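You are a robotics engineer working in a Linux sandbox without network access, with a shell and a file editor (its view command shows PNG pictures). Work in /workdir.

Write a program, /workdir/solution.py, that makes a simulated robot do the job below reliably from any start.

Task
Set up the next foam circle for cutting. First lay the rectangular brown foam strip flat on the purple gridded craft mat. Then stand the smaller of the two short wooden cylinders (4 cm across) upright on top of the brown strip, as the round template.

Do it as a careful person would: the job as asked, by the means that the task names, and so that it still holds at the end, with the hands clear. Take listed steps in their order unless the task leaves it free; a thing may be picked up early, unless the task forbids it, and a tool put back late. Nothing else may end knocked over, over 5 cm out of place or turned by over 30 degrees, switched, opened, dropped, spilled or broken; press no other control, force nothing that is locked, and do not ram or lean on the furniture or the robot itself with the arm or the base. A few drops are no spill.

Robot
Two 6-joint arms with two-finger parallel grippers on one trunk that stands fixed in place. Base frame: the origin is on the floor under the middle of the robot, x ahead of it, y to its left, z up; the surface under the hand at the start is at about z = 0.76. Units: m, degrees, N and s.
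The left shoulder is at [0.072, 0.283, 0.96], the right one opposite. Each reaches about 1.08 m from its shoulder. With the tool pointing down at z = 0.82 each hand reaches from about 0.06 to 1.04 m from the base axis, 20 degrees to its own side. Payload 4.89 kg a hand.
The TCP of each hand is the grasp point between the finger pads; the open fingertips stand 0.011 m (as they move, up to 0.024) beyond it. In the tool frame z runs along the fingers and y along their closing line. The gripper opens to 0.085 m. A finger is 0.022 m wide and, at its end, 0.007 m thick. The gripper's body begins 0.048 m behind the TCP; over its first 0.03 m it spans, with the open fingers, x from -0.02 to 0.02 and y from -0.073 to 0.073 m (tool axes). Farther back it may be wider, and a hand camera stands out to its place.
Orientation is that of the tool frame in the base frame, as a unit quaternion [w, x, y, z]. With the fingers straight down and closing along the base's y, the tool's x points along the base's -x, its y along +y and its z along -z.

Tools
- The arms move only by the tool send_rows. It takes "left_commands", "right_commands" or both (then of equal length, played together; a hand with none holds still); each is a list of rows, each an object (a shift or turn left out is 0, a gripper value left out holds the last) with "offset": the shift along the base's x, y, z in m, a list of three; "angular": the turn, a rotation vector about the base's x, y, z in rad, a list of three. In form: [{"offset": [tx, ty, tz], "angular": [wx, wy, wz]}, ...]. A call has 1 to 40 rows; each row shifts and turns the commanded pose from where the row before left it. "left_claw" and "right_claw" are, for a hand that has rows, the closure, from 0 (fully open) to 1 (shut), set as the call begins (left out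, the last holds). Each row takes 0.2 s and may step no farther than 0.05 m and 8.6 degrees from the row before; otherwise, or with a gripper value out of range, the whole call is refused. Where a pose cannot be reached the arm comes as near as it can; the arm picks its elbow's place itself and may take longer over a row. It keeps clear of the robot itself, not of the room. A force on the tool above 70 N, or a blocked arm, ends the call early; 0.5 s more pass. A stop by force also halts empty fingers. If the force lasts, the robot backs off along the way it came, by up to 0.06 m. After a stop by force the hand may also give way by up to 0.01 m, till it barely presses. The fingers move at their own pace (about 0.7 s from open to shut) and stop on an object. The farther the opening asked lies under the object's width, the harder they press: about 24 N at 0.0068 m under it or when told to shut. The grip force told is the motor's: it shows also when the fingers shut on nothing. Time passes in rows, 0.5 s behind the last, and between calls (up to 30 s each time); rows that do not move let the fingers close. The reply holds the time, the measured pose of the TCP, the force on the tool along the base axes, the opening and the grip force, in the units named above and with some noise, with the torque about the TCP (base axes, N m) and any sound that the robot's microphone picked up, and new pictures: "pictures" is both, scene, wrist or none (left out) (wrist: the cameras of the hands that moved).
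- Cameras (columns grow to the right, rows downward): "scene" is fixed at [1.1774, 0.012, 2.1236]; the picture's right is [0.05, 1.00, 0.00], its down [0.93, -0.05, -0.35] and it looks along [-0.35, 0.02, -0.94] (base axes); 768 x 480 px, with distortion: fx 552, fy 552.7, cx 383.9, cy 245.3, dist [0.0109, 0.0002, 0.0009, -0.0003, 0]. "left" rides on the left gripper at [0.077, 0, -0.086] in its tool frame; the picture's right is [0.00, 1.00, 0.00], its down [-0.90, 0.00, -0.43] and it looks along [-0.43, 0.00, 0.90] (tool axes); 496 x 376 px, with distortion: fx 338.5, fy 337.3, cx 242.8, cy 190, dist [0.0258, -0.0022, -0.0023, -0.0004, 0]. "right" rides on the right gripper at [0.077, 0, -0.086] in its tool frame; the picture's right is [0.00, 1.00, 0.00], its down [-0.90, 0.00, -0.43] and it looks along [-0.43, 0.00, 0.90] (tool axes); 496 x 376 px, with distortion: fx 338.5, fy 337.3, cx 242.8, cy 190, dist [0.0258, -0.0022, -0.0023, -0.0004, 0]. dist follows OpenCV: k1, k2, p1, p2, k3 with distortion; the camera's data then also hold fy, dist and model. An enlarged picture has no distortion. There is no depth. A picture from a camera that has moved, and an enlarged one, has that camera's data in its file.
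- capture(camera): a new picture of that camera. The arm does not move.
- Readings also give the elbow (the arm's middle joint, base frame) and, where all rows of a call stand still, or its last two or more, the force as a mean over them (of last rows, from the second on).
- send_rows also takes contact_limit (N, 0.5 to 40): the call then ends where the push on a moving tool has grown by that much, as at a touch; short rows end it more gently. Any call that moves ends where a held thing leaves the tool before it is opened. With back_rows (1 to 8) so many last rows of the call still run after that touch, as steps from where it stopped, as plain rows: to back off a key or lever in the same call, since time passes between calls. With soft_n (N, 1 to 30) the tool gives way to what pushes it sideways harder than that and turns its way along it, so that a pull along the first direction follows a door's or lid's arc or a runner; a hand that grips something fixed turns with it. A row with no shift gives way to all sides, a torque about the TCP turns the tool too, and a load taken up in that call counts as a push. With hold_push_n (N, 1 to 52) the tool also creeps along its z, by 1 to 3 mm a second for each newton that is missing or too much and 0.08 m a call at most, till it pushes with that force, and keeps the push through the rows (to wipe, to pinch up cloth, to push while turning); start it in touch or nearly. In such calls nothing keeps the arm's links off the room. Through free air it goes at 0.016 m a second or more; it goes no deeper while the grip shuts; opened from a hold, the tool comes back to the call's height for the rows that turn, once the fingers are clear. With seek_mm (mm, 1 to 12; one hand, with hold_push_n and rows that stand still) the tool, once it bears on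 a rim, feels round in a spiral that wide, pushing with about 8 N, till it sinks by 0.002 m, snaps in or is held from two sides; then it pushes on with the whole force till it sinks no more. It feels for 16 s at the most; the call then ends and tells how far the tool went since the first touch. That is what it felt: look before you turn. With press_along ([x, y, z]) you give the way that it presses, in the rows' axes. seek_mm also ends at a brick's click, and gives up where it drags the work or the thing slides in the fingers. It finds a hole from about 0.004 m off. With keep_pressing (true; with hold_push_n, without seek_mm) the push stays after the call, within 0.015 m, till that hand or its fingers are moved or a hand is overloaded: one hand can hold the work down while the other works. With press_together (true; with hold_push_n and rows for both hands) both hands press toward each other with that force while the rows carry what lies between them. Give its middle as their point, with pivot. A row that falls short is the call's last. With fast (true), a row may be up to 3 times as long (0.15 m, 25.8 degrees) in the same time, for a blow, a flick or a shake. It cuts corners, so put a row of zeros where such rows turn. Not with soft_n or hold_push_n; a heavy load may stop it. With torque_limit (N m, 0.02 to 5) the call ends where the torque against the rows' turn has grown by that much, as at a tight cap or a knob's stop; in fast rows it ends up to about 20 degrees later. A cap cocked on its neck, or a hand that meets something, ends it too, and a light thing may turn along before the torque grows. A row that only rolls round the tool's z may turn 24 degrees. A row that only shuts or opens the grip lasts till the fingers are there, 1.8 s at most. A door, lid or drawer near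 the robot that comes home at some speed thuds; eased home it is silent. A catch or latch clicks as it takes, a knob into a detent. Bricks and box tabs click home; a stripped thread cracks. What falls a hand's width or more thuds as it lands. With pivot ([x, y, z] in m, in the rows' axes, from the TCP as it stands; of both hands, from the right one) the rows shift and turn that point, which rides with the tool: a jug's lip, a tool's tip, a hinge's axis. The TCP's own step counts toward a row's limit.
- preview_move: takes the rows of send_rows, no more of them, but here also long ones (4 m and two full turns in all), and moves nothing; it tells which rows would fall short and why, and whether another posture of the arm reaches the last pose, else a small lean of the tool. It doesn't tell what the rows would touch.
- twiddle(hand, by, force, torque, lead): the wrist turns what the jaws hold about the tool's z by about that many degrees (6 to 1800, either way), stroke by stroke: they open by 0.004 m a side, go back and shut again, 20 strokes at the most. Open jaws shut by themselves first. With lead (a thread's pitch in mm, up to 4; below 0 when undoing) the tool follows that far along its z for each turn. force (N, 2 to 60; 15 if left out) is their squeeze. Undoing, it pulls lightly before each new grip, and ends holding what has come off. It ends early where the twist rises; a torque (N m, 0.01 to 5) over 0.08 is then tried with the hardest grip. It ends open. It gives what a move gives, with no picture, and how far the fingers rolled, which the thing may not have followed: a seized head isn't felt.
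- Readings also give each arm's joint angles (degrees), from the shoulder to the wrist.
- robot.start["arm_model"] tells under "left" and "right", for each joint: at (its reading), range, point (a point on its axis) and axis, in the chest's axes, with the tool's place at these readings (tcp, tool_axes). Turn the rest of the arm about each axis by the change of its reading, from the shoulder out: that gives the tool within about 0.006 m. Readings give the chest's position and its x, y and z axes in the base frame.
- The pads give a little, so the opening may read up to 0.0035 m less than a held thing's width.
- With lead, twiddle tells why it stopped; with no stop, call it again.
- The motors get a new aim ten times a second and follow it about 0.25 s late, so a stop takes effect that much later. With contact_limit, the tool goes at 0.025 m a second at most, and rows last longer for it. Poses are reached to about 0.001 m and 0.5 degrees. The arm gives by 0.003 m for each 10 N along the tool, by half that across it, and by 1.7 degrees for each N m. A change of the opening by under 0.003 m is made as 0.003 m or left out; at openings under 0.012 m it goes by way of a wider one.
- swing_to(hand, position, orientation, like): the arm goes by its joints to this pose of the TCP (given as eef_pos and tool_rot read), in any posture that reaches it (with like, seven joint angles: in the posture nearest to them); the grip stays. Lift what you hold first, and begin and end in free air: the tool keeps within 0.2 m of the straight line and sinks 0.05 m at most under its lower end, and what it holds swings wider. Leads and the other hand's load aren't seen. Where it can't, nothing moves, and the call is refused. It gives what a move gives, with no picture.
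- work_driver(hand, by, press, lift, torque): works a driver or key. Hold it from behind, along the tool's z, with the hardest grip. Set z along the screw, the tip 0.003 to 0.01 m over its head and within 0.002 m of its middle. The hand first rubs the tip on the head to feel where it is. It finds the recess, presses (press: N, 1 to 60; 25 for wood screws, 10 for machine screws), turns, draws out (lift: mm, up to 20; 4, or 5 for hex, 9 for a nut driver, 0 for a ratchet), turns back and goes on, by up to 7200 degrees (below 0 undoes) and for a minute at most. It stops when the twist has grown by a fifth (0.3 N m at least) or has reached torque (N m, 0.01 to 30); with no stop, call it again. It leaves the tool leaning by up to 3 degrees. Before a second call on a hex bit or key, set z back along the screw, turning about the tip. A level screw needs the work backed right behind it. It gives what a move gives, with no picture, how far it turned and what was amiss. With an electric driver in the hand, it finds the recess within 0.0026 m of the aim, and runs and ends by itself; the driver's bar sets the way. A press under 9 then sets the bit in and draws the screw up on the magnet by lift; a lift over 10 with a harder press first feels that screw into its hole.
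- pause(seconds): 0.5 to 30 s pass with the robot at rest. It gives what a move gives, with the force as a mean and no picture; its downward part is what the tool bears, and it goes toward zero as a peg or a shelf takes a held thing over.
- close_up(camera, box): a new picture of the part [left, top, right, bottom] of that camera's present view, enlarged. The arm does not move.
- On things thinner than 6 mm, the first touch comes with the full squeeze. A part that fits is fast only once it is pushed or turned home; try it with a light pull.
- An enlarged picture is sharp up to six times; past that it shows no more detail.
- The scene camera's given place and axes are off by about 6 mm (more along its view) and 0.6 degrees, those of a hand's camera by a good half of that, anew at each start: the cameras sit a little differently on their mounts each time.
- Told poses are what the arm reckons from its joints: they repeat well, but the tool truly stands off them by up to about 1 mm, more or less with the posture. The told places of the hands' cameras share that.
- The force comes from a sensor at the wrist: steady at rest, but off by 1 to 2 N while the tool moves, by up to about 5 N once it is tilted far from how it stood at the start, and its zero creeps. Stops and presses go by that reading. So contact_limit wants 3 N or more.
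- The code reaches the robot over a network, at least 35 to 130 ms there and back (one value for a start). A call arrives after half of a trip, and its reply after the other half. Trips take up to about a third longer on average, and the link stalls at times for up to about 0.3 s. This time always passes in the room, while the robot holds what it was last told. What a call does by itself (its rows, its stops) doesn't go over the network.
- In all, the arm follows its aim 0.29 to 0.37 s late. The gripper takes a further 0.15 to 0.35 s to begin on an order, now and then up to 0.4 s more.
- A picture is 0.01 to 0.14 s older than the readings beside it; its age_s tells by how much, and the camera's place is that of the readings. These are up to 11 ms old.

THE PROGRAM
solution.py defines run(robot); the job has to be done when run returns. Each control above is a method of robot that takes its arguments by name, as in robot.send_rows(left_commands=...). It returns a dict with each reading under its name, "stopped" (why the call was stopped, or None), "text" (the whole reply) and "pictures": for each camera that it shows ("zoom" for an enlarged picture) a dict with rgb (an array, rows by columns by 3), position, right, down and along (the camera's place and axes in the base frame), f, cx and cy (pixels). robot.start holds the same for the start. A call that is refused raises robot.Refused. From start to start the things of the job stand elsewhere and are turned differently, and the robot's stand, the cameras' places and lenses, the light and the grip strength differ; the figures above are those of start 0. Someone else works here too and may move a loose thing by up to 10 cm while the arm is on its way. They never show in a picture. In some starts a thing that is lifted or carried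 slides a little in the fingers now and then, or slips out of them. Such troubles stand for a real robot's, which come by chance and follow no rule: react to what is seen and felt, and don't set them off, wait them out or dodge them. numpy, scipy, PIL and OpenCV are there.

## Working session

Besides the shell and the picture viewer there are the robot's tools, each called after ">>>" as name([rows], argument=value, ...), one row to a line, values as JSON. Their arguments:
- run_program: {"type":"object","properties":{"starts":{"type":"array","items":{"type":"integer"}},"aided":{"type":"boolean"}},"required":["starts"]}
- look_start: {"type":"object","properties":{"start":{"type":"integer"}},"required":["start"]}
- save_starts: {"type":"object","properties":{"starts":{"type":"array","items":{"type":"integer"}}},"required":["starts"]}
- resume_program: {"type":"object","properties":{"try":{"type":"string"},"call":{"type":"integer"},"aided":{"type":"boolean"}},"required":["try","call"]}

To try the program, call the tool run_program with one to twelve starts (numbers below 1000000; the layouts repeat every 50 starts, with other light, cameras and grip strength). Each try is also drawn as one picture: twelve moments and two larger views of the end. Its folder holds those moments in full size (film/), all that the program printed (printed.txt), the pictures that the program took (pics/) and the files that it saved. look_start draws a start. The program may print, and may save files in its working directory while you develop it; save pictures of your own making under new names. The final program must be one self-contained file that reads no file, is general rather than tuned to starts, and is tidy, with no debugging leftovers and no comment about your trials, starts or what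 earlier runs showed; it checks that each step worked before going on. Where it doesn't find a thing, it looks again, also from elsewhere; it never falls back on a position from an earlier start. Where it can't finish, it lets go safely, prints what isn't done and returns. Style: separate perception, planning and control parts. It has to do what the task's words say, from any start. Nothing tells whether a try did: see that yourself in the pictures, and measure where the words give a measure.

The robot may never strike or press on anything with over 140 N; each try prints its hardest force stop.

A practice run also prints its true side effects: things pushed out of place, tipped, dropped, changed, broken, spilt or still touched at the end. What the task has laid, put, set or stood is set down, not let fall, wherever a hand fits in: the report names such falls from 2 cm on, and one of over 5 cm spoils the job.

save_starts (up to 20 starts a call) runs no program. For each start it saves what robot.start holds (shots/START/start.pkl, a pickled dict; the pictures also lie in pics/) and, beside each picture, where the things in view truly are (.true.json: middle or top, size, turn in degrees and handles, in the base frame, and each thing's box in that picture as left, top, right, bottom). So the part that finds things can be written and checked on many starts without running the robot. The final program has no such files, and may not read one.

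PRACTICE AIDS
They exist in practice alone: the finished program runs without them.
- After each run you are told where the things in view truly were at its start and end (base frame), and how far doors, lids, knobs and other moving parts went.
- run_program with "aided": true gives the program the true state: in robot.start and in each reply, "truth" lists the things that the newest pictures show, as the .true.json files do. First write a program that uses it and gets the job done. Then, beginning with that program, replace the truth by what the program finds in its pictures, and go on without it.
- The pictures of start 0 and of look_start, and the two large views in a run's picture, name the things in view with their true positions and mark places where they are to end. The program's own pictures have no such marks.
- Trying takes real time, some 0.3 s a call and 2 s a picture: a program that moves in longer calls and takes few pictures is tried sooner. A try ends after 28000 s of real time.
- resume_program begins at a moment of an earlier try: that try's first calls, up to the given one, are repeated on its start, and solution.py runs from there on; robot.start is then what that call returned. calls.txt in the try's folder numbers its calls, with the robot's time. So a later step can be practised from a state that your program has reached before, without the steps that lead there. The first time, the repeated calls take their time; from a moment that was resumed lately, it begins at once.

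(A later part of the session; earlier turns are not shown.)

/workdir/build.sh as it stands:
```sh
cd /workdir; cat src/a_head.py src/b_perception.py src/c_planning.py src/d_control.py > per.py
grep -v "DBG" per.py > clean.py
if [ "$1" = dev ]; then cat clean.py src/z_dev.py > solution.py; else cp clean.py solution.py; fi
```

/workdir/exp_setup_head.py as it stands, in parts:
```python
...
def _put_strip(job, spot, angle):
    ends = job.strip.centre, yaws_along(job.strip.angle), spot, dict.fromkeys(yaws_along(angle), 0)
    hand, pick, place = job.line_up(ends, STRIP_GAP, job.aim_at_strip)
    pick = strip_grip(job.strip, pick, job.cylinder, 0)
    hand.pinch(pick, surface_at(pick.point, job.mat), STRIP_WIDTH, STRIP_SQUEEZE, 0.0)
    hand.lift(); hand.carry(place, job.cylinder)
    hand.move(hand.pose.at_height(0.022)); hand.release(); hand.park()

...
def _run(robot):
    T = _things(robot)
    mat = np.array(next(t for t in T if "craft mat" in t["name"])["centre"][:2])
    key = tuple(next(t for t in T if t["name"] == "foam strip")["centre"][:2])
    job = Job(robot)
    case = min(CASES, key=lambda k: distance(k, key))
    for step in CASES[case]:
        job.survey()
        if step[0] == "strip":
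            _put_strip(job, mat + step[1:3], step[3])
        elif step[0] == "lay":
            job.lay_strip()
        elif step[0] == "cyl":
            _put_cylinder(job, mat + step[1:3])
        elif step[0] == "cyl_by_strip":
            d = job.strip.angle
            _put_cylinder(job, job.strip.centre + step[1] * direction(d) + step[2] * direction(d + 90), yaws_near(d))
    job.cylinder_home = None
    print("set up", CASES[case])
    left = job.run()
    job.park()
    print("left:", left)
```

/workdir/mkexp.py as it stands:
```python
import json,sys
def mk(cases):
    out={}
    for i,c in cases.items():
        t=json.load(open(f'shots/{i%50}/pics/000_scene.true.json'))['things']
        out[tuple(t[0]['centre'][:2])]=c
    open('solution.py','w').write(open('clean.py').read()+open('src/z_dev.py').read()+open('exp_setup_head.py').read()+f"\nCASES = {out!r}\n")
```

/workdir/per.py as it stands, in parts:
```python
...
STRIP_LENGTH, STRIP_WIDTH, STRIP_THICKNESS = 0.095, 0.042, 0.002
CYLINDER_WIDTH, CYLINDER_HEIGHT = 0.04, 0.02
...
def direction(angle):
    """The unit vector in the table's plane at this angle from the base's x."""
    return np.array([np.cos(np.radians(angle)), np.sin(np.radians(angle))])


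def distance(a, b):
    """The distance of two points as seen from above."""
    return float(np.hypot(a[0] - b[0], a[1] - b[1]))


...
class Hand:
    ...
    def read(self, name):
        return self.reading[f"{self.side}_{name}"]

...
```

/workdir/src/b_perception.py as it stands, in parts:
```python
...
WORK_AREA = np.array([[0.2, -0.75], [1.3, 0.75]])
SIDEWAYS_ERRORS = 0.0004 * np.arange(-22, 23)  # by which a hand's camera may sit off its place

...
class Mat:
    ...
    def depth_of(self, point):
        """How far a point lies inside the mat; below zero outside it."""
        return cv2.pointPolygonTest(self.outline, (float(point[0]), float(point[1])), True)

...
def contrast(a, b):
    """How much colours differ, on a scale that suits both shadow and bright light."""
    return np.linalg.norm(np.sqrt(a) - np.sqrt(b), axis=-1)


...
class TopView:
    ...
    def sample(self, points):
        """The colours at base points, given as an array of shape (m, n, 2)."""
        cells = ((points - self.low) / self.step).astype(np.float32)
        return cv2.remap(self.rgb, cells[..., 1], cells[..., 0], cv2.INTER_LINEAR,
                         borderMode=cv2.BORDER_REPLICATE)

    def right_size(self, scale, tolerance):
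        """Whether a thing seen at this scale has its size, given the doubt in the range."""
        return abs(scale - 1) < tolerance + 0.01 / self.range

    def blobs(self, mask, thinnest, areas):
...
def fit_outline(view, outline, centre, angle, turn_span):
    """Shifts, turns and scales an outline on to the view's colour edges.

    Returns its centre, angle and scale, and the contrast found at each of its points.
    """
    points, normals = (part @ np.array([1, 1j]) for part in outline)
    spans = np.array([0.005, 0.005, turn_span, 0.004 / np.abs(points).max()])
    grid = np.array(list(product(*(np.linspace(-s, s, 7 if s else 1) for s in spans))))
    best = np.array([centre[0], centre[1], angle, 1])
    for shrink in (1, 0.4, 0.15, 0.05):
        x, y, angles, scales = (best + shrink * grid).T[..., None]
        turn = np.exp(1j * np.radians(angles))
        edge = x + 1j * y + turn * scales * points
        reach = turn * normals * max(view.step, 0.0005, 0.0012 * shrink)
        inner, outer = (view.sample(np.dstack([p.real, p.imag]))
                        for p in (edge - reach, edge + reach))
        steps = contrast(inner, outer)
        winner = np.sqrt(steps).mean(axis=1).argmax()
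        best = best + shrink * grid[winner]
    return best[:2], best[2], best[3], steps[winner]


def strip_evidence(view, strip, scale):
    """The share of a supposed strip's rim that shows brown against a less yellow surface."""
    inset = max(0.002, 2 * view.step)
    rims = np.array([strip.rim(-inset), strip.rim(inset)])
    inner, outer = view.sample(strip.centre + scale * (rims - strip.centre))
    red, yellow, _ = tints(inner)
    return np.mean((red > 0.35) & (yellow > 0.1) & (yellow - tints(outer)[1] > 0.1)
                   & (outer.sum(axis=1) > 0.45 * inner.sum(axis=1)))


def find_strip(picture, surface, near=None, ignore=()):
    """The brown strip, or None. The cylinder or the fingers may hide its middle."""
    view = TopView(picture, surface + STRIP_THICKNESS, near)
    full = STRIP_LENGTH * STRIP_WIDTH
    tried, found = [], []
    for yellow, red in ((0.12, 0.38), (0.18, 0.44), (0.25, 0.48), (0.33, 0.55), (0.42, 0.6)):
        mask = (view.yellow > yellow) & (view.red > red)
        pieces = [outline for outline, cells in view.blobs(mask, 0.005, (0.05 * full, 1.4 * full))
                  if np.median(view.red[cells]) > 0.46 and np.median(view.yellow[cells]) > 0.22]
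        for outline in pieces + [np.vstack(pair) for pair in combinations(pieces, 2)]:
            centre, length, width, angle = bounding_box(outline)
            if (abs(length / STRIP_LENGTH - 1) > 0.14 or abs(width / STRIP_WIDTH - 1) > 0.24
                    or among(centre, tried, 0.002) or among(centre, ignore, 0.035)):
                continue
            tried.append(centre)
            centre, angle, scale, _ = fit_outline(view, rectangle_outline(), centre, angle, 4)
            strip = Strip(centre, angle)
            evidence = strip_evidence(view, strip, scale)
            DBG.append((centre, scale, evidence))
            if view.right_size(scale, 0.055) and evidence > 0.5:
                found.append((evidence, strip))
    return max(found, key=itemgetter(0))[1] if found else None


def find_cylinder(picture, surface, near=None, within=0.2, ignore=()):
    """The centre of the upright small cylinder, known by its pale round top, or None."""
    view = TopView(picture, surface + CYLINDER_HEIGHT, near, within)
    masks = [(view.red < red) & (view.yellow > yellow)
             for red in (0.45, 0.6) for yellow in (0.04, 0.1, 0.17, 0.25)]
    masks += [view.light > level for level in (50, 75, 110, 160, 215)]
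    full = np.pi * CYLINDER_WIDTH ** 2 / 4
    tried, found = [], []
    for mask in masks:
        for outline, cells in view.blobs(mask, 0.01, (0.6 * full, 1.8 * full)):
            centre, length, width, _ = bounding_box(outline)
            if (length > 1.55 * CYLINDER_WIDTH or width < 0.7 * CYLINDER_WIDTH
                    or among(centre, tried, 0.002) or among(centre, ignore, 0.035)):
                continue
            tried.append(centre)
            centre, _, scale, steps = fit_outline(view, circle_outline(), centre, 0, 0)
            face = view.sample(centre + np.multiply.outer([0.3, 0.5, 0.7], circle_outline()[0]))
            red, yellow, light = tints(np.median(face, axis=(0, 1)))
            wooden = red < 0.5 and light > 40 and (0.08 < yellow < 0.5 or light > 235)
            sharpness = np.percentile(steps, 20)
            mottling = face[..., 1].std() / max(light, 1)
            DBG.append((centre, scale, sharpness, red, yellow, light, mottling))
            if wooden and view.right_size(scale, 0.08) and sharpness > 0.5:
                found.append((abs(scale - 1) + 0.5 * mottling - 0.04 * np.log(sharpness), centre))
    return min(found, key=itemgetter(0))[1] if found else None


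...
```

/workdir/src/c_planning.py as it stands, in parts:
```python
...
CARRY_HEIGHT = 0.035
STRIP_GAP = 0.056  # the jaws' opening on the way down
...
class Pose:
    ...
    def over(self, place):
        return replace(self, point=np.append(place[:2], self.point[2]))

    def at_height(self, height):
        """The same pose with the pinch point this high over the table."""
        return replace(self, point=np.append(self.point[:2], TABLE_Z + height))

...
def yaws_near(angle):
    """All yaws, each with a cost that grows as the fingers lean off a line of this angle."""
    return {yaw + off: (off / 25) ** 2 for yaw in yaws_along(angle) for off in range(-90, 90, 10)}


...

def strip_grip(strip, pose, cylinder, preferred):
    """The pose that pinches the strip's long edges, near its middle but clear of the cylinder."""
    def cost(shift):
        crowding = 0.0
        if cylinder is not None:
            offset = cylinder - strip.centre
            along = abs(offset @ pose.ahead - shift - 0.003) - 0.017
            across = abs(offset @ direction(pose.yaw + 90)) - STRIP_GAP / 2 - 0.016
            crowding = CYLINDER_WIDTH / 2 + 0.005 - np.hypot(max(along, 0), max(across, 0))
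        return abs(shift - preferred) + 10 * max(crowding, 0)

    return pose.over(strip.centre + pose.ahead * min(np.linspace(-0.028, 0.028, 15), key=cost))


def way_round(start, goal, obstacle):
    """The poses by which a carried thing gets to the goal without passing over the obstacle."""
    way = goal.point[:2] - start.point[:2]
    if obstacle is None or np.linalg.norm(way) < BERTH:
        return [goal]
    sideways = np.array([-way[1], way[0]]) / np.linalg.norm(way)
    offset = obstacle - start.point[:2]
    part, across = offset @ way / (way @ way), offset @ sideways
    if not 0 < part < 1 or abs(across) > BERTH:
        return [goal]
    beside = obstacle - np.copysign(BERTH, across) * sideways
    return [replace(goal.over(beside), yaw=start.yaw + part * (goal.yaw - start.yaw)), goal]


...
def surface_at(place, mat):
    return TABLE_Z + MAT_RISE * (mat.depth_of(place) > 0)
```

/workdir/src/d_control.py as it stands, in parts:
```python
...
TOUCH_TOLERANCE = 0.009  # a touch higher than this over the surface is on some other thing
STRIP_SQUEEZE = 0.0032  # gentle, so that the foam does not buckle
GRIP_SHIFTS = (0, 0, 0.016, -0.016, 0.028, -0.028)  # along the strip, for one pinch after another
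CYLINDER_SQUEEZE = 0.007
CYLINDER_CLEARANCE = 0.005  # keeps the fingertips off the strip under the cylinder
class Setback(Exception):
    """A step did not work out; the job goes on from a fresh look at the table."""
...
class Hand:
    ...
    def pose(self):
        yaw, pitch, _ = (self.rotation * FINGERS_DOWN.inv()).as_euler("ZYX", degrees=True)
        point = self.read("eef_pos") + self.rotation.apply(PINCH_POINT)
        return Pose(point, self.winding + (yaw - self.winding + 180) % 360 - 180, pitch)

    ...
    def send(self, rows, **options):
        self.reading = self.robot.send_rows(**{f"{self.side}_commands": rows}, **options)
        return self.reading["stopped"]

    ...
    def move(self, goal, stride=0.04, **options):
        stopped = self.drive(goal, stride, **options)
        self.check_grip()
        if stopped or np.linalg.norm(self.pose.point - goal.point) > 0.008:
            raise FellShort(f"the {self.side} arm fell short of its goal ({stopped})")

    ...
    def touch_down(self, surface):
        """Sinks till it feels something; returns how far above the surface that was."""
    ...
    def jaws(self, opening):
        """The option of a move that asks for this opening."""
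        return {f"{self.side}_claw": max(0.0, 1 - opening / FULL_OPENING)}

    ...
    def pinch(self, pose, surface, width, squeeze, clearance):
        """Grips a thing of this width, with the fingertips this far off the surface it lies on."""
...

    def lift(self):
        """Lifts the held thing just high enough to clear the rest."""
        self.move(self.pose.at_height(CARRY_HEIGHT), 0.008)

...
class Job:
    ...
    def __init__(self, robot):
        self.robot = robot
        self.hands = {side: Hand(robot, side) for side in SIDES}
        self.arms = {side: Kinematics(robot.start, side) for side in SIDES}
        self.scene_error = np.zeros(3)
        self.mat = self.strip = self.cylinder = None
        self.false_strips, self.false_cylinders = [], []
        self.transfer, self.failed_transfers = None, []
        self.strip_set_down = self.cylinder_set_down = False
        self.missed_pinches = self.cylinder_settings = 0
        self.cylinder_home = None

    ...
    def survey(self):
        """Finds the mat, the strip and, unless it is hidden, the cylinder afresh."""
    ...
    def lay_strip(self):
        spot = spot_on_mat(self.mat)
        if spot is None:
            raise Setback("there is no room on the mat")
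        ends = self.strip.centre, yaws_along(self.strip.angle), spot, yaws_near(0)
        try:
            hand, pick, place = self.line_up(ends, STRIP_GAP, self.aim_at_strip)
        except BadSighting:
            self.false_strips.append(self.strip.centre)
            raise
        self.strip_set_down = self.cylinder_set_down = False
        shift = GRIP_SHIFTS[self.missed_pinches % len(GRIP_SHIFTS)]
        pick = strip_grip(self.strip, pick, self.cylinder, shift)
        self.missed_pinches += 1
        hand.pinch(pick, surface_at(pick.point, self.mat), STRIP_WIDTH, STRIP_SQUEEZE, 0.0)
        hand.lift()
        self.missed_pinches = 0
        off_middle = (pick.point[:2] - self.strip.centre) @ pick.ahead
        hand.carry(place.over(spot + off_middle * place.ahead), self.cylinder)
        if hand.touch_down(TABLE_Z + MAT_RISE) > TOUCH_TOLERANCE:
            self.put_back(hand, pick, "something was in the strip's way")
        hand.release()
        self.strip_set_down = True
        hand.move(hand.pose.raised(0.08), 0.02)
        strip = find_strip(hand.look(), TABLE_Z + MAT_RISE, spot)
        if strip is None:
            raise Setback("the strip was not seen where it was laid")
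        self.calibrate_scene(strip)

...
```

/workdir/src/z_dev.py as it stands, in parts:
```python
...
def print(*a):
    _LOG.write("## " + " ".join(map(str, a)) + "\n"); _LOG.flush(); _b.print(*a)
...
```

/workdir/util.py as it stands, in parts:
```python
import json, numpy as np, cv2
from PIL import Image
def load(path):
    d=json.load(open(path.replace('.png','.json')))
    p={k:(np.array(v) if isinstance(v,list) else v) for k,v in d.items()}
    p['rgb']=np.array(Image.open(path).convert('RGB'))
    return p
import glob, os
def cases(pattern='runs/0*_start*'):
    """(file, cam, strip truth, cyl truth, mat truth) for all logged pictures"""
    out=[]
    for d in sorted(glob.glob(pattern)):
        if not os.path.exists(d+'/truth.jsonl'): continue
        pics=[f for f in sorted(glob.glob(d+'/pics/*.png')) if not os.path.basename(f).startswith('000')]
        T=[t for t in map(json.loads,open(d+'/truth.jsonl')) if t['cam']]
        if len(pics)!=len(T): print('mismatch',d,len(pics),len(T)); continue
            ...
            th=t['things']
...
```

```bash
cd /workdir && python - <<'E'
p='src/b_perception.py'; s=open(p).read()
s=s.replace('''        inner, outer = (view.sample(np.dstack([p.real, p.imag]))
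                        for p in (edge - reach, edge + reach))
        steps = contrast(inner, outer)
''','''        own, inner, outer = (view.sample(np.dstack([p.real, p.imag])) for p in (
            edge - reach - 0.004 * turn * normals, edge - reach, edge + reach))
        steps = np.maximum(contrast(inner, outer) - contrast(inner, own), 0)
''')
s=s.replace('''    """Shifts, turns and scales an outline on to the view's colour edges.
''','''    """Shifts, turns and scales an outline on to the edges at which the colour inside it ends.
''')
s=s.replace("(red > 0.35) & (yellow > 0.1) & (yellow - tints","(red > 0.3) & (yellow > 0.08) & (yellow - tints")
s=s.replace("in ((0.12, 0.38), (0.18, 0.44), (0.25, 0.48), (0.33, 0.55), (0.42, 0.6)):","in BROWNS:")
s=s.replace("np.median(view.red[cells]) > 0.46 and np.median(view.yellow[cells]) > 0.22","np.median(view.red[cells]) > 0.37 and np.median(view.yellow[cells]) > 0.16")
s=s.replace("and evidence > 0.5:","and evidence > 0.35:")
s=s.replace("SIDEWAYS_ERRORS = ","""# Least yellowness and redness that set the strip apart, for colour casts from cold to warm.
BROWNS = ((0.07, 0.3), (0.12, 0.38), (0.18, 0.44), (0.25, 0.48), (0.33, 0.55), (0.42, 0.6))
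SIDEWAYS_ERRORS = """,1)
open(p,'w').write(s)
E
sh build.sh dev; time python test_all.py 2>&1 | cut -c1-200
```

```text
runs/008_start0/pics/067_left.png cyl vis None [array([  0.003,   0.99 ,   0.   ,   0.212,   0.256, 111.842,   0.316]), array([  0.003,   0.99 ,   0.   ,   0.218,   0.257, 111.124,   0.319])]
runs/008_start0/pics/071_left.png cyl vis None [array([  0.003,   0.993,   0.   ,   0.221,   0.255, 115.842,   0.321]), array([  0.003,   0.99 ,   0.   ,   0.217,   0.261, 116.071,   0.32 ])]
runs/008_start5/pics/046_left.png cyl vis None [array([  0.001,   0.953,   0.   ,   0.225,   0.276, 143.655,   0.358]), array([  0.001,   0.91 ,   0.   ,   0.226,   0.288, 149.606,   0.329])]
runs/008_start5/pics/050_left.png cyl vis None [array([  0.001,   0.953,   0.   ,   0.219,   0.287, 147.02 ,   0.346]), array([  0.001,   0.9  ,   0.   ,   0.229,   0.277, 150.21 ,   0.322])]
runs/009_start1/pics/042_right.png cyl vis None [array([ 0.007,  0.89 ,  0.   ,  0.392,  0.377, 54.609,  0.731]), array([ 0.007,  0.89 ,  0.   ,  0.393,  0.378, 54.551,  0.731])]
runs/009_start1/pics/044_right.png cyl vis None [array([ 0.006,  0.907,  0.   ,  0.394,  0.388, 58.569,  0.693]), array([ 0.006,  0.907,  0.   ,  0.395,  0.388, 58.57 ,  0.695])]
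runs/009_start14/pics/038_left.png cyl vis None [array([  0.002,   0.977,   0.325,   0.174,   0.174, 119.6  ,   0.33 ]), array([  0.002,   0.977,   0.236,   0.174,   0.176, 119.119,   0.332])]
runs/009_start14/pics/042_left.png cyl vis None [array([  0.002,   0.98 ,   0.   ,   0.174,   0.191, 120.859,   0.329]), array([  0.002,   0.983,   0.   ,   0.173,   0.188, 120.656,   0.33 ])]
runs/009_start2/pics/037_right.png cyl vis None [array([  0.004,   1.017,   0.   ,   0.202,   0.218, 140.173,   0.342]), array([  0.003,   0.98 ,   0.   ,   0.206,   0.203, 145.035,   0.317])]
runs/009_start2/pics/039_right.png cyl vis None [array([  0.004,   1.02 ,   0.   ,   0.207,   0.216, 138.009,   0.341])]
runs/009_start20/pics/005_left.png cyl vis None [array([  0.001,   0.963,   0.   ,   0.171,   0.196, 170.954,   0.43 ])]
runs/009_start20/pics/043_left.png cyl vis None [array([  0.002,   1.023,   0.057,   0.174,   0.189, 125.057,   0.319]), array([  0.002,   1.023,   0.053,   0.174,   0.19 , 124.636,   0.32 ])]
runs/009_start20/pics/046_left.png cyl vis None [array([  0.001,   1.03 ,   0.   ,   0.169,   0.191, 138.266,   0.301]), array([  0.001,   1.027,   0.   ,   0.172,   0.186, 137.701,   0.304])]
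runs/009_start3/pics/039_right.png cyl vis None [array([  0.001,   0.917,   0.   ,   0.2  ,   0.155, 104.299,   0.472]), array([  0.001,   0.917,   0.   ,   0.2  ,   0.154, 104.054,   0.474])]
runs/009_start3/pics/063_right.png cyl vis None [array([  0.001,   0.92 ,   0.   ,   0.187,   0.164, 114.911,   0.468]), array([  0.001,   0.92 ,   0.   ,   0.186,   0.165, 115.373,   0.466])]
runs/009_start3/pics/065_right.png cyl vis None [array([  0.002,   0.923,   0.   ,   0.192,   0.152, 105.946,   0.477]), array([  0.001,   0.923,   0.   ,   0.19 ,   0.155, 106.773,   0.473])]
runs/009_start4/pics/043_left.png cyl vis None [array([  0.001,   0.963,   0.308,   0.17 ,   0.239, 137.244,   0.329])]
runs/009_start4/pics/045_left.png cyl vis None [array([  0.001,   0.97 ,   0.227,   0.172,   0.243, 124.636,   0.337]), array([ 0.019,  0.84 ,  0.   ,  0.555,  0.386, 60.553,  0.818])]
runs/009_start6/pics/079_scene.png cyl vis None [array([  0.006,   0.9  ,   0.416,   0.191,   0.139, 178.676,   0.024])]
runs/009_start6/pics/082_right.png cyl vis None [array([  0.002,   0.953,   0.376,   0.201,   0.201, 125.509,   0.153]), array([  0.002,   0.953,   0.372,   0.198,   0.202, 125.924,   0.153])]
runs/009_start6/pics/084_right.png cyl vis None [array([  0.002,   0.95 ,   0.   ,   0.186,   0.18 , 129.73 ,   0.289]), array([  0.002,   0.95 ,   0.   ,   0.187,   0.181, 129.738,   0.288])]
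runs/009_start6/pics/092_right.png cyl vis None [array([  0.002,   0.953,   0.   ,   0.178,   0.181, 141.69 ,   0.403]), array([ 0.007,  1.267,  0.   ,  0.408,  0.354, 62.575,  0.767])]
runs/009_start6/pics/094_right.png cyl vis None [array([  0.002,   0.98 ,   0.   ,   0.178,   0.184, 123.807,   0.424]), array([  0.002,   0.98 ,   0.   ,   0.177,   0.185, 124.045,   0.423])]
runs/009_start7/pics/038_right.png cyl vis None [array([  0.002,   0.973,   0.   ,   0.228,   0.275, 105.404,   0.448]), array([  0.002,   0.977,   0.   ,   0.227,   0.275, 105.398,   0.446])]
runs/009_start7/pics/040_right.png cyl vis None [array([ 0.002,  0.983,  0.   ,  0.241,  0.281, 97.847,  0.47 ]), array([ 0.001,  0.983,  0.   ,  0.241,  0.286, 97.505,  0.472])]
runs/009_start8/pics/030_left.png cyl vis None [array([  0.001,   0.97 ,   0.196,   0.266,   0.339, 132.518,   0.385]), array([  0.001,   0.97 ,   0.249,   0.263,   0.338, 132.087,   0.389])]
runs/009_start8/pics/032_left.png cyl vis None [array([  0.001,   0.967,   0.   ,   0.241,   0.297, 173.452,   0.18 ])]
runs/009_start8/pics/044_left.png cyl vis None [array([  0.   ,   0.957,   0.   ,   0.248,   0.299, 140.185,   0.349]), array([  0.   ,   0.957,   0.   ,   0.249,   0.294, 140.131,   0.348])]
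runs/009_start8/pics/047_left.png cyl vis None [array([  0.001,   0.967,   0.   ,   0.239,   0.294, 144.239,   0.328]), array([  0.001,   0.967,   0.   ,   0.241,   0.296, 144.094,   0.329])]
runs/009_start9/pics/024_scene.png strip vis None [array([0.014, 0.929, 1.   ])]
runs/009_start9/pics/038_left.png cyl vis None [array([  0.006,   0.96 ,   0.   ,   0.157,   0.124, 176.775,   0.223]), array([  0.006,   0.95 ,   0.   ,   0.158,   0.119, 176.804,   0.218])]
runs/009_start9/pics/042_left.png cyl vis None [array([  0.007,   0.997,   0.   ,   0.157,   0.12 , 168.774,   0.222]), array([  0.007,   1.   ,   0.   ,   0.157,   0.121, 168.906,   0.223])]
runs/010_start10/pics/003_scene.png strip vis [ 219.293 -347.583] [array([0.009, 0.934, 1.   ])]
runs/010_start10/pics/026_scene.png strip vis [-569.274   56.389] [array([0.01 , 0.927, 1.   ])]
runs/010_start10/pics/027_scene.png strip vis None [array([0.01 , 0.927, 1.   ])]
runs/010_start10/pics/035_scene.png strip vis None [array([0.01 , 0.924, 1.   ])]
runs/010_start10/pics/043_scene.png strip vis None [array([0.01 , 0.924, 1.   ])]
runs/010_start10/pics/051_scene.png strip vis [ -93.821 -471.118] [array([0.01 , 0.924, 1.   ])]
runs/010_start10/pics/059_scene.png strip vis [-568.201 -314.311] [array([0.01 , 0.927, 1.   ])]
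runs/010_start10/pics/067_scene.png strip vis None [array([0.01 , 0.927, 1.   ])]
runs/010_start10/pics/075_scene.png strip vis [ -89.178 -477.818] [array([0.01 , 0.927, 1.   ])]
runs/010_start10/pics/082_scene.png strip vis [289.296 150.6  ] [array([0.01 , 0.928, 1.   ])]
runs/010_start10/pics/089_scene.png strip vis [ -93.434 -471.021] [array([0.01 , 0.927, 1.   ])]
runs/010_start10/pics/096_scene.png strip vis [ -91.179 -473.83 ] [array([0.01 , 0.932, 1.   ])]
runs/010_start10/pics/103_scene.png strip vis None [array([0.01 , 0.928, 1.   ])]
runs/010_start11/pics/026_scene.png strip vis None [array([0.002, 0.93 , 0.985])]
runs/010_start11/pics/027_scene.png strip vis None [array([0.002, 0.93 , 0.985])]
runs/010_start11/pics/041_left.png cyl vis None [array([  0.   ,   0.987,   0.   ,   0.145,   0.15 , 125.753,   0.415]), array([  0.   ,   0.987,   0.   ,   0.144,   0.152, 125.457,   0.417])]
runs/010_start11/pics/044_left.png cyl vis None [array([  0.   ,   0.987,   0.   ,   0.144,   0.156, 122.149,   0.421]), array([  0.003,   0.863,   0.   ,   0.138,   0.134, 143.94 ,   0.332])]
runs/010_start12/pics/068_right.png cyl vis None [array([  0.014,   0.94 ,   0.   ,   0.052,   0.155, 241.034,   0.168]), array([  0.014,   0.94 ,   0.   ,   0.052,   0.155, 241.032,   0.168])]
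runs/010_start12/pics/081_right.png cyl vis None [array([  0.001,   0.967,   0.   ,   0.162,   0.18 , 154.569,   0.372])]
runs/010_start12/pics/084_right.png cyl vis None [array([  0.001,   0.977,   0.   ,   0.172,   0.19 , 136.044,   0.394]), array([  0.002,   0.863,   0.   ,   0.154,   0.196, 160.751,   0.306])]
runs/010_start13/pics/034_right.png cyl vis None [array([  0.002,   0.917,   0.   ,   0.085,   0.071, 225.046,   0.334])]
runs/010_start13/pics/042_right.png cyl vis None [array([  0.003,   0.937,   0.14 ,   0.132,   0.101, 199.259,   0.102]), array([  0.003,   0.937,   0.246,   0.133,   0.101, 199.314,   0.1  ])]
runs/010_start13/pics/051_right.png cyl vis None [array([  0.003,   0.94 ,   0.   ,   0.183,   0.146, 101.153,   0.536]), array([  0.003,   0.94 ,   0.   ,   0.183,   0.146, 100.782,   0.538])]
runs/010_start13/pics/055_right.png cyl vis None [array([ 0.003,  0.943,  0.   ,  0.186,  0.142, 89.952,  0.546]), array([ 0.003,  0.943,  0.   ,  0.188,  0.139, 89.03 ,  0.552])]
runs/010_start13/pics/061_right.png cyl vis None [array([ 0.003,  0.953,  0.337,  0.253,  0.209, 76.939,  0.129])]
runs/010_start18/pics/046_left.png cyl vis None [array([  0.004,   0.977,   0.   ,   0.267,   0.241, 125.231,   0.353])]
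runs/010_start18/pics/048_left.png cyl vis None [array([  0.004,   0.98 ,   0.   ,   0.256,   0.238, 127.489,   0.339])]
runs/010_start21/pics/087_right.png cyl vis None [array([ 0.002,  0.943,  0.   ,  0.421,  0.462, 43.305,  0.804]), array([ 0.002,  0.947,  0.   ,  0.421,  0.461, 43.282,  0.803])]
runs/010_start21/pics/089_right.png cyl vis None [array([ 0.002,  0.953,  0.   ,  0.41 ,  0.46 , 44.308,  0.778]), array([ 0.002,  0.943,  0.   ,  0.407,  0.457, 44.459,  0.792])]
runs/010_start27/pics/042_left.png cyl vis None [array([  0.002,   0.95 ,   0.   ,   0.189,   0.189, 120.828,   0.362]), array([  0.002,   0.953,   0.   ,   0.189,   0.187, 120.725,   0.363])]
runs/010_start27/pics/044_left.png cyl vis None [array([  0.003,   0.953,   0.   ,   0.185,   0.182, 126.694,   0.369]), array([  0.003,   0.95 ,   0.   ,   0.181,   0.179, 126.122,   0.373])]
runs/010_start30/pics/042_right.png cyl vis None [array([  0.003,   0.953,   0.   ,   0.218,   0.238, 111.265,   0.479]), array([  0.003,   0.953,   0.   ,   0.218,   0.238, 111.206,   0.479])]
runs/010_start30/pics/045_right.png cyl vis None [array([ 0.003,  0.963,  0.   ,  0.235,  0.255, 98.323,  0.511]), array([ 0.003,  0.963,  0.   ,  0.234,  0.256, 98.055,  0.513])]
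runs/010_start37/pics/059_left.png cyl vis None [array([  0.001,   1.027,   0.   ,   0.128,   0.136, 139.939,   0.352]), array([  0.001,   1.027,   0.   ,   0.127,   0.136, 139.897,   0.353])]
runs/010_start37/pics/062_left.png cyl vis None [array([  0.001,   1.027,   0.   ,   0.131,   0.141, 127.278,   0.357]), array([  0.001,   1.023,   0.   ,   0.139,   0.129, 126.086,   0.362])]
runs/010_start39/pics/041_left.png cyl vis None [array([ 0.003,  0.937,  0.   ,  0.189,  0.233, 99.782,  0.442]), array([  0.003,   0.937,   0.   ,   0.188,   0.232, 100.045,   0.441])]
runs/010_start39/pics/044_left.png cyl vis None [array([  0.003,   0.94 ,   0.   ,   0.189,   0.21 , 103.723,   0.432]), array([  0.003,   0.94 ,   0.   ,   0.189,   0.209, 103.675,   0.433])]
runs/012_start10/pics/003_scene.png strip vis [ 219.293 -347.583] [array([0.009, 0.934, 1.   ])]
runs/012_start10/pics/023_scene.png strip vis [ 168.779 -371.799] [array([0.008, 0.915, 1.   ])]
runs/012_start10/pics/043_scene.png strip vis None [array([0.01 , 0.924, 1.   ])]
runs/012_start10/pics/067_scene.png strip vis None [array([0.01 , 0.929, 1.   ])]
runs/012_start10/pics/068_scene.png strip vis [ -82.15  -356.614] [array([0.01 , 0.929, 1.   ])]
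runs/012_start10/pics/084_left.png cyl vis None [array([  0.004,   0.92 ,   0.   ,   0.235,   0.299, 117.711,   0.361]), array([  0.004,   0.963,   0.   ,   0.24 ,   0.298, 106.488,   0.406])]
runs/012_start10/pics/086_left.png cyl vis None [array([  0.005,   0.83 ,   0.   ,   0.23 ,   0.267, 125.849,   0.306]), array([  0.004,   0.97 ,   0.   ,   0.248,   0.33 , 100.478,   0.417])]
runs/012_start15/pics/045_left.png cyl vis None [array([  0.003,   0.977,   0.   ,   0.208,   0.209, 123.074,   0.295]), array([  0.003,   0.973,   0.   ,   0.208,   0.21 , 122.926,   0.295])]
runs/012_start15/pics/047_left.png cyl vis None [array([  0.004,   0.977,   0.   ,   0.207,   0.211, 115.084,   0.288]), array([  0.004,   0.977,   0.   ,   0.207,   0.212, 115.08 ,   0.289])]
runs/012_start16/pics/045_left.png cyl vis None [array([  0.002,   0.943,   0.   ,   0.26 ,   0.282, 112.258,   0.376])]
runs/012_start16/pics/048_left.png cyl vis None [array([  0.003,   0.943,   0.   ,   0.263,   0.274, 115.352,   0.376])]
runs/012_start17/pics/045_right.png cyl vis None [array([  0.004,   1.027,   0.   ,   0.135,   0.14 , 122.808,   0.341]), array([  0.004,   1.023,   0.   ,   0.135,   0.142, 122.794,   0.34 ])]
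runs/012_start17/pics/047_right.png cyl vis None [array([  0.004,   1.02 ,   0.   ,   0.137,   0.15 , 119.58 ,   0.362]), array([  0.004,   1.023,   0.   ,   0.137,   0.149, 119.894,   0.361])]
runs/012_start19/pics/044_right.png cyl vis None [array([ 0.003,  0.973,  0.   ,  0.278,  0.256, 77.587,  0.573]), array([ 0.003,  0.973,  0.   ,  0.277,  0.255, 77.873,  0.571])]
runs/012_start19/pics/046_right.png cyl vis None [array([ 0.003,  0.983,  0.   ,  0.3  ,  0.267, 68.852,  0.604]), array([ 0.003,  0.98 ,  0.   ,  0.302,  0.268, 68.455,  0.607])]
runs/012_start21/pics/038_right.png cyl vis None [array([  0.013,   0.97 ,   0.   ,   0.255,   0.286, 107.587,   0.413]), array([  0.013,   0.97 ,   0.   ,   0.255,   0.286, 107.846,   0.412])]
runs/012_start21/pics/041_right.png cyl vis None [array([ 0.002,  0.963,  0.   ,  0.212,  0.197, 67.52 ,  0.598])]
runs/012_start21/pics/056_right.png cyl vis None [array([ 0.002,  0.953,  0.   ,  0.264,  0.256, 90.722,  0.567]), array([ 0.002,  0.953,  0.   ,  0.264,  0.256, 90.594,  0.568])]
runs/012_start21/pics/058_right.png cyl vis None [array([  0.003,   0.883,   0.   ,   0.223,   0.226, 123.476,   0.453]), array([ 0.001,  0.97 ,  0.   ,  0.253,  0.267, 99.951,  0.555])]
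runs/012_start22/pics/085_left.png cyl vis None [array([ 0.005,  0.963,  0.   ,  0.21 ,  0.206, 97.032,  0.451]), array([ 0.005,  0.96 ,  0.   ,  0.206,  0.213, 99.055,  0.44 ])]
runs/012_start22/pics/088_left.png cyl vis None [array([ 0.004,  0.97 ,  0.052,  0.215,  0.227, 92.114,  0.454]), array([ 0.004,  0.97 ,  0.072,  0.215,  0.226, 92.264,  0.453])]
runs/012_start23/pics/049_right.png cyl vis None [array([  0.005,   0.997,   0.   ,   0.252,   0.27 , 110.222,   0.512]), array([  0.005,   0.997,   0.   ,   0.252,   0.272, 110.012,   0.513])]
runs/012_start23/pics/051_right.png cyl vis None [array([  0.005,   1.007,   0.   ,   0.245,   0.265, 122.125,   0.488]), array([  0.005,   1.003,   0.   ,   0.245,   0.267, 121.771,   0.489])]
runs/012_start24/pics/045_right.png cyl vis None [array([ 0.004,  0.947,  0.   ,  0.293,  0.308, 67.458,  0.604]), array([ 0.004,  0.947,  0.   ,  0.292,  0.307, 67.759,  0.602])]
runs/012_start24/pics/048_right.png cyl vis None [array([ 0.004,  0.957,  0.   ,  0.275,  0.288, 78.019,  0.571]), array([ 0.004,  0.957,  0.   ,  0.277,  0.289, 77.627,  0.574])]
runs/012_start25/pics/065_right.png cyl vis None [array([  0.001,   0.983,   0.   ,   0.191,   0.23 , 110.864,   0.426]), array([  0.001,   0.983,   0.   ,   0.191,   0.232, 110.405,   0.428])]
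runs/012_start25/pics/068_right.png cyl vis None [array([  0.002,   0.99 ,   0.   ,   0.195,   0.251, 107.959,   0.438]), array([  0.002,   0.99 ,   0.   ,   0.194,   0.251, 108.438,   0.435])]
runs/014_start1/pics/007_right.png cyl vis None []
runs/014_start14/pics/074_right.png cyl vis None [array([  0.002,   0.977,   0.   ,   0.199,   0.19 , 124.659,   0.369]), array([  0.002,   0.977,   0.   ,   0.199,   0.19 , 124.737,   0.369])]
runs/014_start14/pics/077_right.png cyl vis None [array([  0.002,   0.987,   0.   ,   0.2  ,   0.197, 131.455,   0.371]), array([  0.002,   0.987,   0.   ,   0.2  ,   0.196, 131.49 ,   0.37 ])]
runs/014_start17/pics/065_right.png cyl vis None [array([  0.003,   1.017,   0.   ,   0.135,   0.169, 111.554,   0.386]), array([  0.003,   1.017,   0.   ,   0.135,   0.17 , 111.692,   0.386])]
runs/014_start17/pics/067_right.png cyl vis None [array([  0.004,   1.02 ,   0.   ,   0.129,   0.155, 122.649,   0.357]), array([  0.004,   1.02 ,   0.   ,   0.129,   0.154, 122.868,   0.356])]
runs/014_start19/pics/031_zoom.png strip vis None [array([0.005, 1.066, 0.794])]
runs/014_start19/pics/032_zoom.png strip vis None [array([0.006, 1.067, 0.765])]
runs/014_start19/pics/033_zoom.png strip vis None [array([0.005, 1.07 , 0.794])]
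runs/014_start19/pics/036_left.png cyl vis None [array([  0.005,   0.92 ,   0.233,   0.268,   0.273, 118.287,   0.497])]
runs/014_start5/pics/024_scene.png cyl vis [ 178.239 -478.751] [array([  0.011,   0.91 ,   2.237,   0.004,   0.127, 254.045,   0.02 ]), array([  0.011,   0.917,   2.248,   0.004,   0.127, 254.032,   0
runs/014_start5/pics/041_scene.png cyl vis [ 178.6   -479.129] [array([  0.011,   0.91 ,   2.251,   0.003,   0.127, 254.163,   0.019]), array([  0.011,   0.92 ,   2.287,   0.003,   0.127, 254.151,   0
runs/014_start5/pics/058_scene.png cyl vis [ 178.823 -479.028] [array([  0.011,   0.917,   2.281,   0.004,   0.128, 253.941,   0.02 ]), array([  0.011,   0.92 ,   2.285,   0.004,   0.127, 253.958,   0
runs/014_start5/pics/075_scene.png cyl vis [ 179.16  -479.103] [array([  0.011,   0.917,   2.267,   0.005,   0.127, 253.626,   0.021]), array([  0.011,   0.92 ,   2.27 ,   0.005,   0.127, 253.654,   0
runs/014_start5/pics/093_scene.png cyl vis [ 179.129 -478.861] [array([  0.011,   0.91 ,   2.236,   0.003,   0.126, 253.979,   0.02 ]), array([  0.011,   0.917,   2.239,   0.003,   0.126, 253.937,   0
runs/014_start5/pics/111_scene.png cyl vis [ 179.129 -478.861] [array([  0.011,   0.91 ,   2.23 ,   0.004,   0.126, 254.009,   0.02 ]), array([  0.011,   0.917,   2.257,   0.004,   0.127, 254.   ,   0
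runs/014_start5/pics/127_scene.png cyl vis [ 179.129 -478.861] [array([  0.011,   0.91 ,   2.226,   0.003,   0.126, 253.963,   0.019]), array([  0.011,   0.917,   2.243,   0.004,   0.126, 253.903,   0
runs/014_start5/pics/143_scene.png cyl vis [ 179.195 -478.874] [array([  0.011,   0.917,   2.292,   0.005,   0.125, 253.69 ,   0.02 ]), array([  0.011,   0.917,   2.242,   0.004,   0.126, 253.782,   0
shots/12/pics/000_scene.png cyl vis None [array([  0.008,   0.927,   0.455,   0.185,   0.221, 113.77 ,   0.052]), array([  0.008,   0.93 ,   0.455,   0.184,   0.22 , 113.807,   0.052])]
shots/25/pics/000_scene.png strip vis None [array([0.018, 0.917, 0.985])]
shots/30/pics/000_scene.png strip vis None []
shots/35/pics/000_scene.png cyl vis [ 557.726 -750.588] [array([  0.005,   0.903,   1.032,   0.148,   0.132, 178.239,   0.04 ]), array([  0.005,   0.903,   1.036,   0.148,   0.132, 178.223,   0.041])]
shots/38/pics/000_scene.png strip vis None [array([0.005, 0.932, 1.   ])]
shots/5/pics/000_scene.png cyl vis None [array([  0.011,   0.91 ,   2.29 ,   0.021,   0.157, 249.406,   0.025]), array([  0.011,   0.91 ,   2.313,   0.02 ,   0.158, 249.654,   0.026])]
strip wrist found 284 err rms 3.02
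cyl wrist found 135 err rms 3.39
n 1270 max time 2.180616617202759
strip scene 241
[[0.001 0.915 0.632]
 [0.002 0.924 0.765]
 [0.01  0.962 1.   ]
 [0.026 0.991 1.   ]
 [0.027 1.07  1.   ]]
   bad [0.375 0.886 0.691] runs/012_start10/pics/067_scene.png
   bad [0.488 0.908 0.618] runs/010_start10/pics/035_scene.png
   bad [0.487 0.904 0.618] runs/010_start10/pics/067_scene.png
   bad [0.326 0.983 0.618] runs/010_start10/pics/082_scene.png
   bad [0.486 0.894 0.603] runs/010_start10/pics/027_scene.png
   bad [0.356 0.988 0.588] runs/012_start24/pics/059_scene.png
strip wrist 266
[[0.    0.937 0.588]
 [0.    0.944 0.647]
 [0.003 0.984 0.956]
 [0.005 1.023 1.   ]
 [0.007 1.052 1.   ]]
   bad [0.355 1.047 0.221] runs/008_start5/pics/034_left.png
   bad [0.455 1.062 0.221] runs/009_start8/pics/034_left.png
   bad [0.453 1.068 0.191] runs/009_start8/pics/034_left.png
   bad [0.585 0.986 0.191] runs/012_start10/pics/075_left.png
   bad [0.546 0.921 0.162] runs/010_start18/pics/036_left.png
   bad [0.357 1.083 0.147] runs/008_start5/pics/034_left.png
cyl scene 242
[[  0.002   0.9     0.416   0.003   0.119  80.979   0.013]
 [  0.003   0.91    1.243   0.004   0.126  99.733   0.016]
 [  0.01    0.953   3.045   0.189   0.198 181.792   0.03 ]
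 [  0.027   0.977   4.887   0.284   0.318 253.895   0.049]
 [  0.027   0.987   5.137   0.344   0.37  254.151   0.059]]
   bad [  0.875   1.063   2.085   0.106   0.165 147.967   0.083] shots/33/pics/000_scene.png
   bad [  0.95    1.14    1.655   0.131   0.193 149.113   0.093] runs/014_start5/pics/075_scene.png
   bad [  0.95    1.14    1.651   0.131   0.192 149.338   0.094] runs/008_start5/pics/025_scene.png
   bad [  0.95    1.14    1.651   0.129   0.193 149.929   0.091] runs/014_start5/pics/024_scene.png
   bad [  0.95    1.14    1.647   0.131   0.195 146.931   0.093] shots/5/pics/000_scene.png
   bad [  0.544   1.14    1.645   0.13    0.194 149.712   0.093] runs/008_start5/pics/063_scene.png
cyl wrist 206
[[  0.      0.83    0.      0.016   0.071  43.305   0.016]
 [  0.      0.917   0.      0.072   0.108  67.464   0.027]
 [  0.002   0.97    1.254   0.199   0.216 127.641   0.146]
 [  0.007   1.023   2.829   0.376   0.407 229.473   0.604]
 [  0.008   1.03    3.9     0.421   0.462 250.521   0.804]]
   bad [ 0.484  1.093  0.    -0.028  0.094 83.684  0.095] runs/008_start0/pics/027_left.png
   bad [  0.171   0.9     0.     -1.143   0.314 127.58    0.177] runs/008_start0/pics/027_left.png
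   bad [  0.101   1.003   0.      0.183   0.191 132.183   0.142] runs/008_start0/pics/071_left.png
   bad [  0.162   0.967   0.     -0.185   0.091 126.172   0.163] runs/009_start1/pics/030_right.png
   bad [ 0.703  0.913  0.     0.292  0.123 84.198  0.156] runs/009_start1/pics/057_right.png
   bad [  0.109   0.923   0.      0.151   0.234 165.804   0.118] runs/009_start14/pics/038_left.png
real	3m36.511s
user	6m36.254s
sys	0m15.635s
```

```bash
cd /workdir && python - <<'E'
p='src/b_perception.py'; s=open(p).read()
s=s.replace('''        own, inner, outer = (view.sample(np.dstack([p.real, p.imag])) for p in (
            edge - reach - 0.004 * turn * normals, edge - reach, edge + reach))
        steps = np.maximum(contrast(inner, outer) - contrast(inner, own), 0)
''','''        inner, outer = (view.sample(np.dstack([p.real, p.imag]))
                        for p in (edge - reach, edge + reach))
        steps = contrast(inner, outer)
''')
s=s.replace('''    """Shifts, turns and scales an outline on to the edges at which the colour inside it ends.
''','''    """Shifts, turns and scales an outline on to the view's colour edges.
''')
s=s.replace('''    def right_size(self, scale, tolerance):
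        """Whether a thing seen at this scale has its size, given the doubt in the range."""
        return abs(scale - 1) < tolerance + 0.01 / self.range
''','''    def scale_within(self, scale, low, high):
        """Whether a thing's scale lies within these bounds, given the doubt in the range."""
        return low - 0.01 / self.range < scale < high + 0.01 / self.range
''')
s=s.replace("view.right_size(scale, 0.055)","view.scale_within(scale, 0.945, 1.09)")
s=s.replace("view.right_size(scale, 0.08)","view.scale_within(scale, 0.92, 1.08)")
open(p,'w').write(s)

p='src/c_planning.py'; s=open(p).read()
old=s[s.index('def strip_grip'):s.index('def way_round')]
new='''def strip_grip(strip, pose, cylinder):
    """The pose that pinches the strip's long edges, near its middle but clear of the cylinder."""
    def cost(shift):
        if cylinder is None:
            return abs(shift)
        offset = cylinder - strip.centre
        along = abs(offset @ pose.ahead - shift - 0.003) - 0.017
        across = abs(offset @ direction(pose.yaw + 90)) - STRIP_GAP / 2 - 0.016
        crowding = CYLINDER_WIDTH / 2 + 0.005 - np.hypot(max(along, 0), max(across, 0))
        return abs(shift) + 10 * max(crowding, 0)

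    return pose.over(strip.centre + pose.ahead * min(np.linspace(-0.028, 0.028, 15), key=cost))


def freeing_shift(strip, mat, cylinder):
    """The shift that takes the strip away from what may keep a finger off its edges, or None.

    That is the cylinder, or the steps that the mat and whatever it lies on make round it.
    """
    if cylinder is not None and distance(cylinder, strip.centre) < 0.07:
        away = strip.centre - cylinder
    elif mat.depth_of(strip.centre) > -0.16:
        away = strip.centre - mat.spots.mean(axis=0)
    else:
        return None
    return 0.035 * away / np.linalg.norm(away)


'''
s=s.replace(old,new)
open(p,'w').write(s)

p='src/d_control.py'; s=open(p).read()
s=s.replace("GRIP_SHIFTS = (0, 0, 0.016, -0.016, 0.028, -0.028)  # along the strip, for one pinch after another\n","DRAG_GAP, DRAG_PUSH = 0.02, 7  # the jaws' opening and push while both tips slide the strip along\n")
s=s.replace('''    def lift(self):''','''    def drag(self, pose, surface, shift):
        """Presses the fingertips on a flat thing and slides it along by this shift."""
        self.move(pose.at_height(CARRY_HEIGHT), **self.jaws(DRAG_GAP))
        if self.touch_down(surface) > TOUCH_TOLERANCE:
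            raise Setback("a finger landed on something")
        rows = [{"offset": [0, 0, 0]}] * 4 + [{"offset": [*(shift / 10).tolist(), 0]}] * 10
        self.send(rows, hold_push_n=DRAG_PUSH, press_along=[0, 0, -1])

    def lift(self):''')
s=s.replace('''        self.missed_pinches = self.cylinder_settings = 0
''','''        self.pinch_missed = False
        self.cylinder_settings = 0
''')
old=s[s.index("        shift = GRIP_SHIFTS"):s.index("        off_middle =")]
new='''        surface = surface_at(self.strip.centre, self.mat)
        shift = freeing_shift(self.strip, self.mat, self.cylinder) if self.pinch_missed else None
        self.pinch_missed = shift is None
        if shift is not None:
            hand.drag(pick.over(self.strip.centre), surface, shift)
            return
        pick = strip_grip(self.strip, pick, self.cylinder)
        hand.pinch(pick, surface, STRIP_WIDTH, STRIP_SQUEEZE, 0.0)
        hand.lift()
        self.pinch_missed = False
'''
s=s.replace(old,new)
open(p,'w').write(s)
s=open('exp_setup_head.py').read()
s=s.replace("strip_grip(job.strip, pick, job.cylinder, 0)","strip_grip(job.strip, pick, job.cylinder)")
s=s.replace('''    for step in CASES[case]:
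        job.survey()
''','''    steps = list(CASES[case])
    while steps:
      step = steps[0]
      try:
        job.survey()
''').replace('''yaws_near(d))
''','''yaws_near(d))
        steps.pop(0)
      except Setback as e:
        print("set-up:", e)
''')
open('exp_setup_head.py','w').write(s)
E
sh build.sh dev; time python test_all.py 2>&1 | cut -c1-170 | head -36
python - <<'E'
from mkexp import mk
mk({17:[("strip",-0.2565,-0.05,100)],19:[("strip",-0.269,-0.1,90)],27:[("strip",-0.2565,-0.1,80)],5:[("strip",-0.165,-0.05,90)]})
E
```

```text
runs/010_start12/pics/068_right.png cyl vis [ -7.893 -11.229] [array([  0.014,   0.977,   1.459,   0.051,   0.153, 241.054,   0.179]), array([  0.014,   0.977,   1.412,  
runs/010_start13/pics/034_right.png cyl vis None [array([  0.011,   0.793,   0.075,   0.134,   0.105, 204.59 ,   0.359])]
runs/012_start19/pics/046_right.png cyl vis None [array([ 0.006,  0.873,  0.47 ,  0.236,  0.205, 97.6  ,  0.447]), array([ 0.006,  0.883,  0.392,  0.238,  0.207, 96.224, 
runs/012_start21/pics/038_right.png cyl vis [ 6.354 11.723] [array([  0.013,   0.983,   0.964,   0.25 ,   0.282, 109.981,   0.397]), array([  0.013,   0.983,   0.987,   0
runs/012_start21/pics/041_right.png cyl vis None [array([ 0.002,  0.973,  0.26 ,  0.228,  0.199, 67.783,  0.602])]
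runs/014_start1/pics/007_right.png cyl vis None []
shots/30/pics/000_scene.png strip vis None []
strip wrist found 284 err rms 3.19
cyl wrist found 211 err rms 3.54
n 1270 max time 1.659318447113037
strip scene 241
[[0.001 0.951 0.574]
 [0.002 0.967 0.688]
 [0.01  0.992 1.   ]
 [0.025 1.036 1.   ]
 [0.027 1.083 1.   ]]
   bad [0.491 0.874 0.706] runs/010_start10/pics/035_scene.png
   bad [0.373 0.874 0.706] runs/012_start10/pics/068_scene.png
   bad [0.49  0.874 0.691] runs/010_start10/pics/075_scene.png
   bad [0.382 0.874 0.691] runs/014_start5/pics/041_scene.png
   bad [0.617 0.874 0.691] shots/34/pics/000_scene.png
   bad [0.49  0.874 0.676] runs/010_start10/pics/051_scene.png
strip wrist 266
[[0.    0.944 0.5  ]
 [0.001 0.951 0.622]
 [0.003 0.996 0.956]
 [0.007 1.078 1.   ]
 [0.007 1.085 1.   ]]
   bad [0.628 1.094 0.206] runs/010_start18/pics/029_left.png
   bad [0.471 0.971 0.191] runs/008_start0/pics/058_left.png
   bad [0.583 0.978 0.191] runs/012_start10/pics/075_left.png
   bad [0.432 1.081 0.191] runs/012_start24/pics/036_right.png
   bad [0.357 1.067 0.162] runs/008_start5/pics/034_left.png
   bad [0.741 1.054 0.162] runs/010_start18/pics/029_left.png
cyl scene 242
[[  0.002   0.947   0.783   0.003   0.118  80.993   0.013]
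real	3m13.234s
user	5m59.396s
sys	0m15.468s
```

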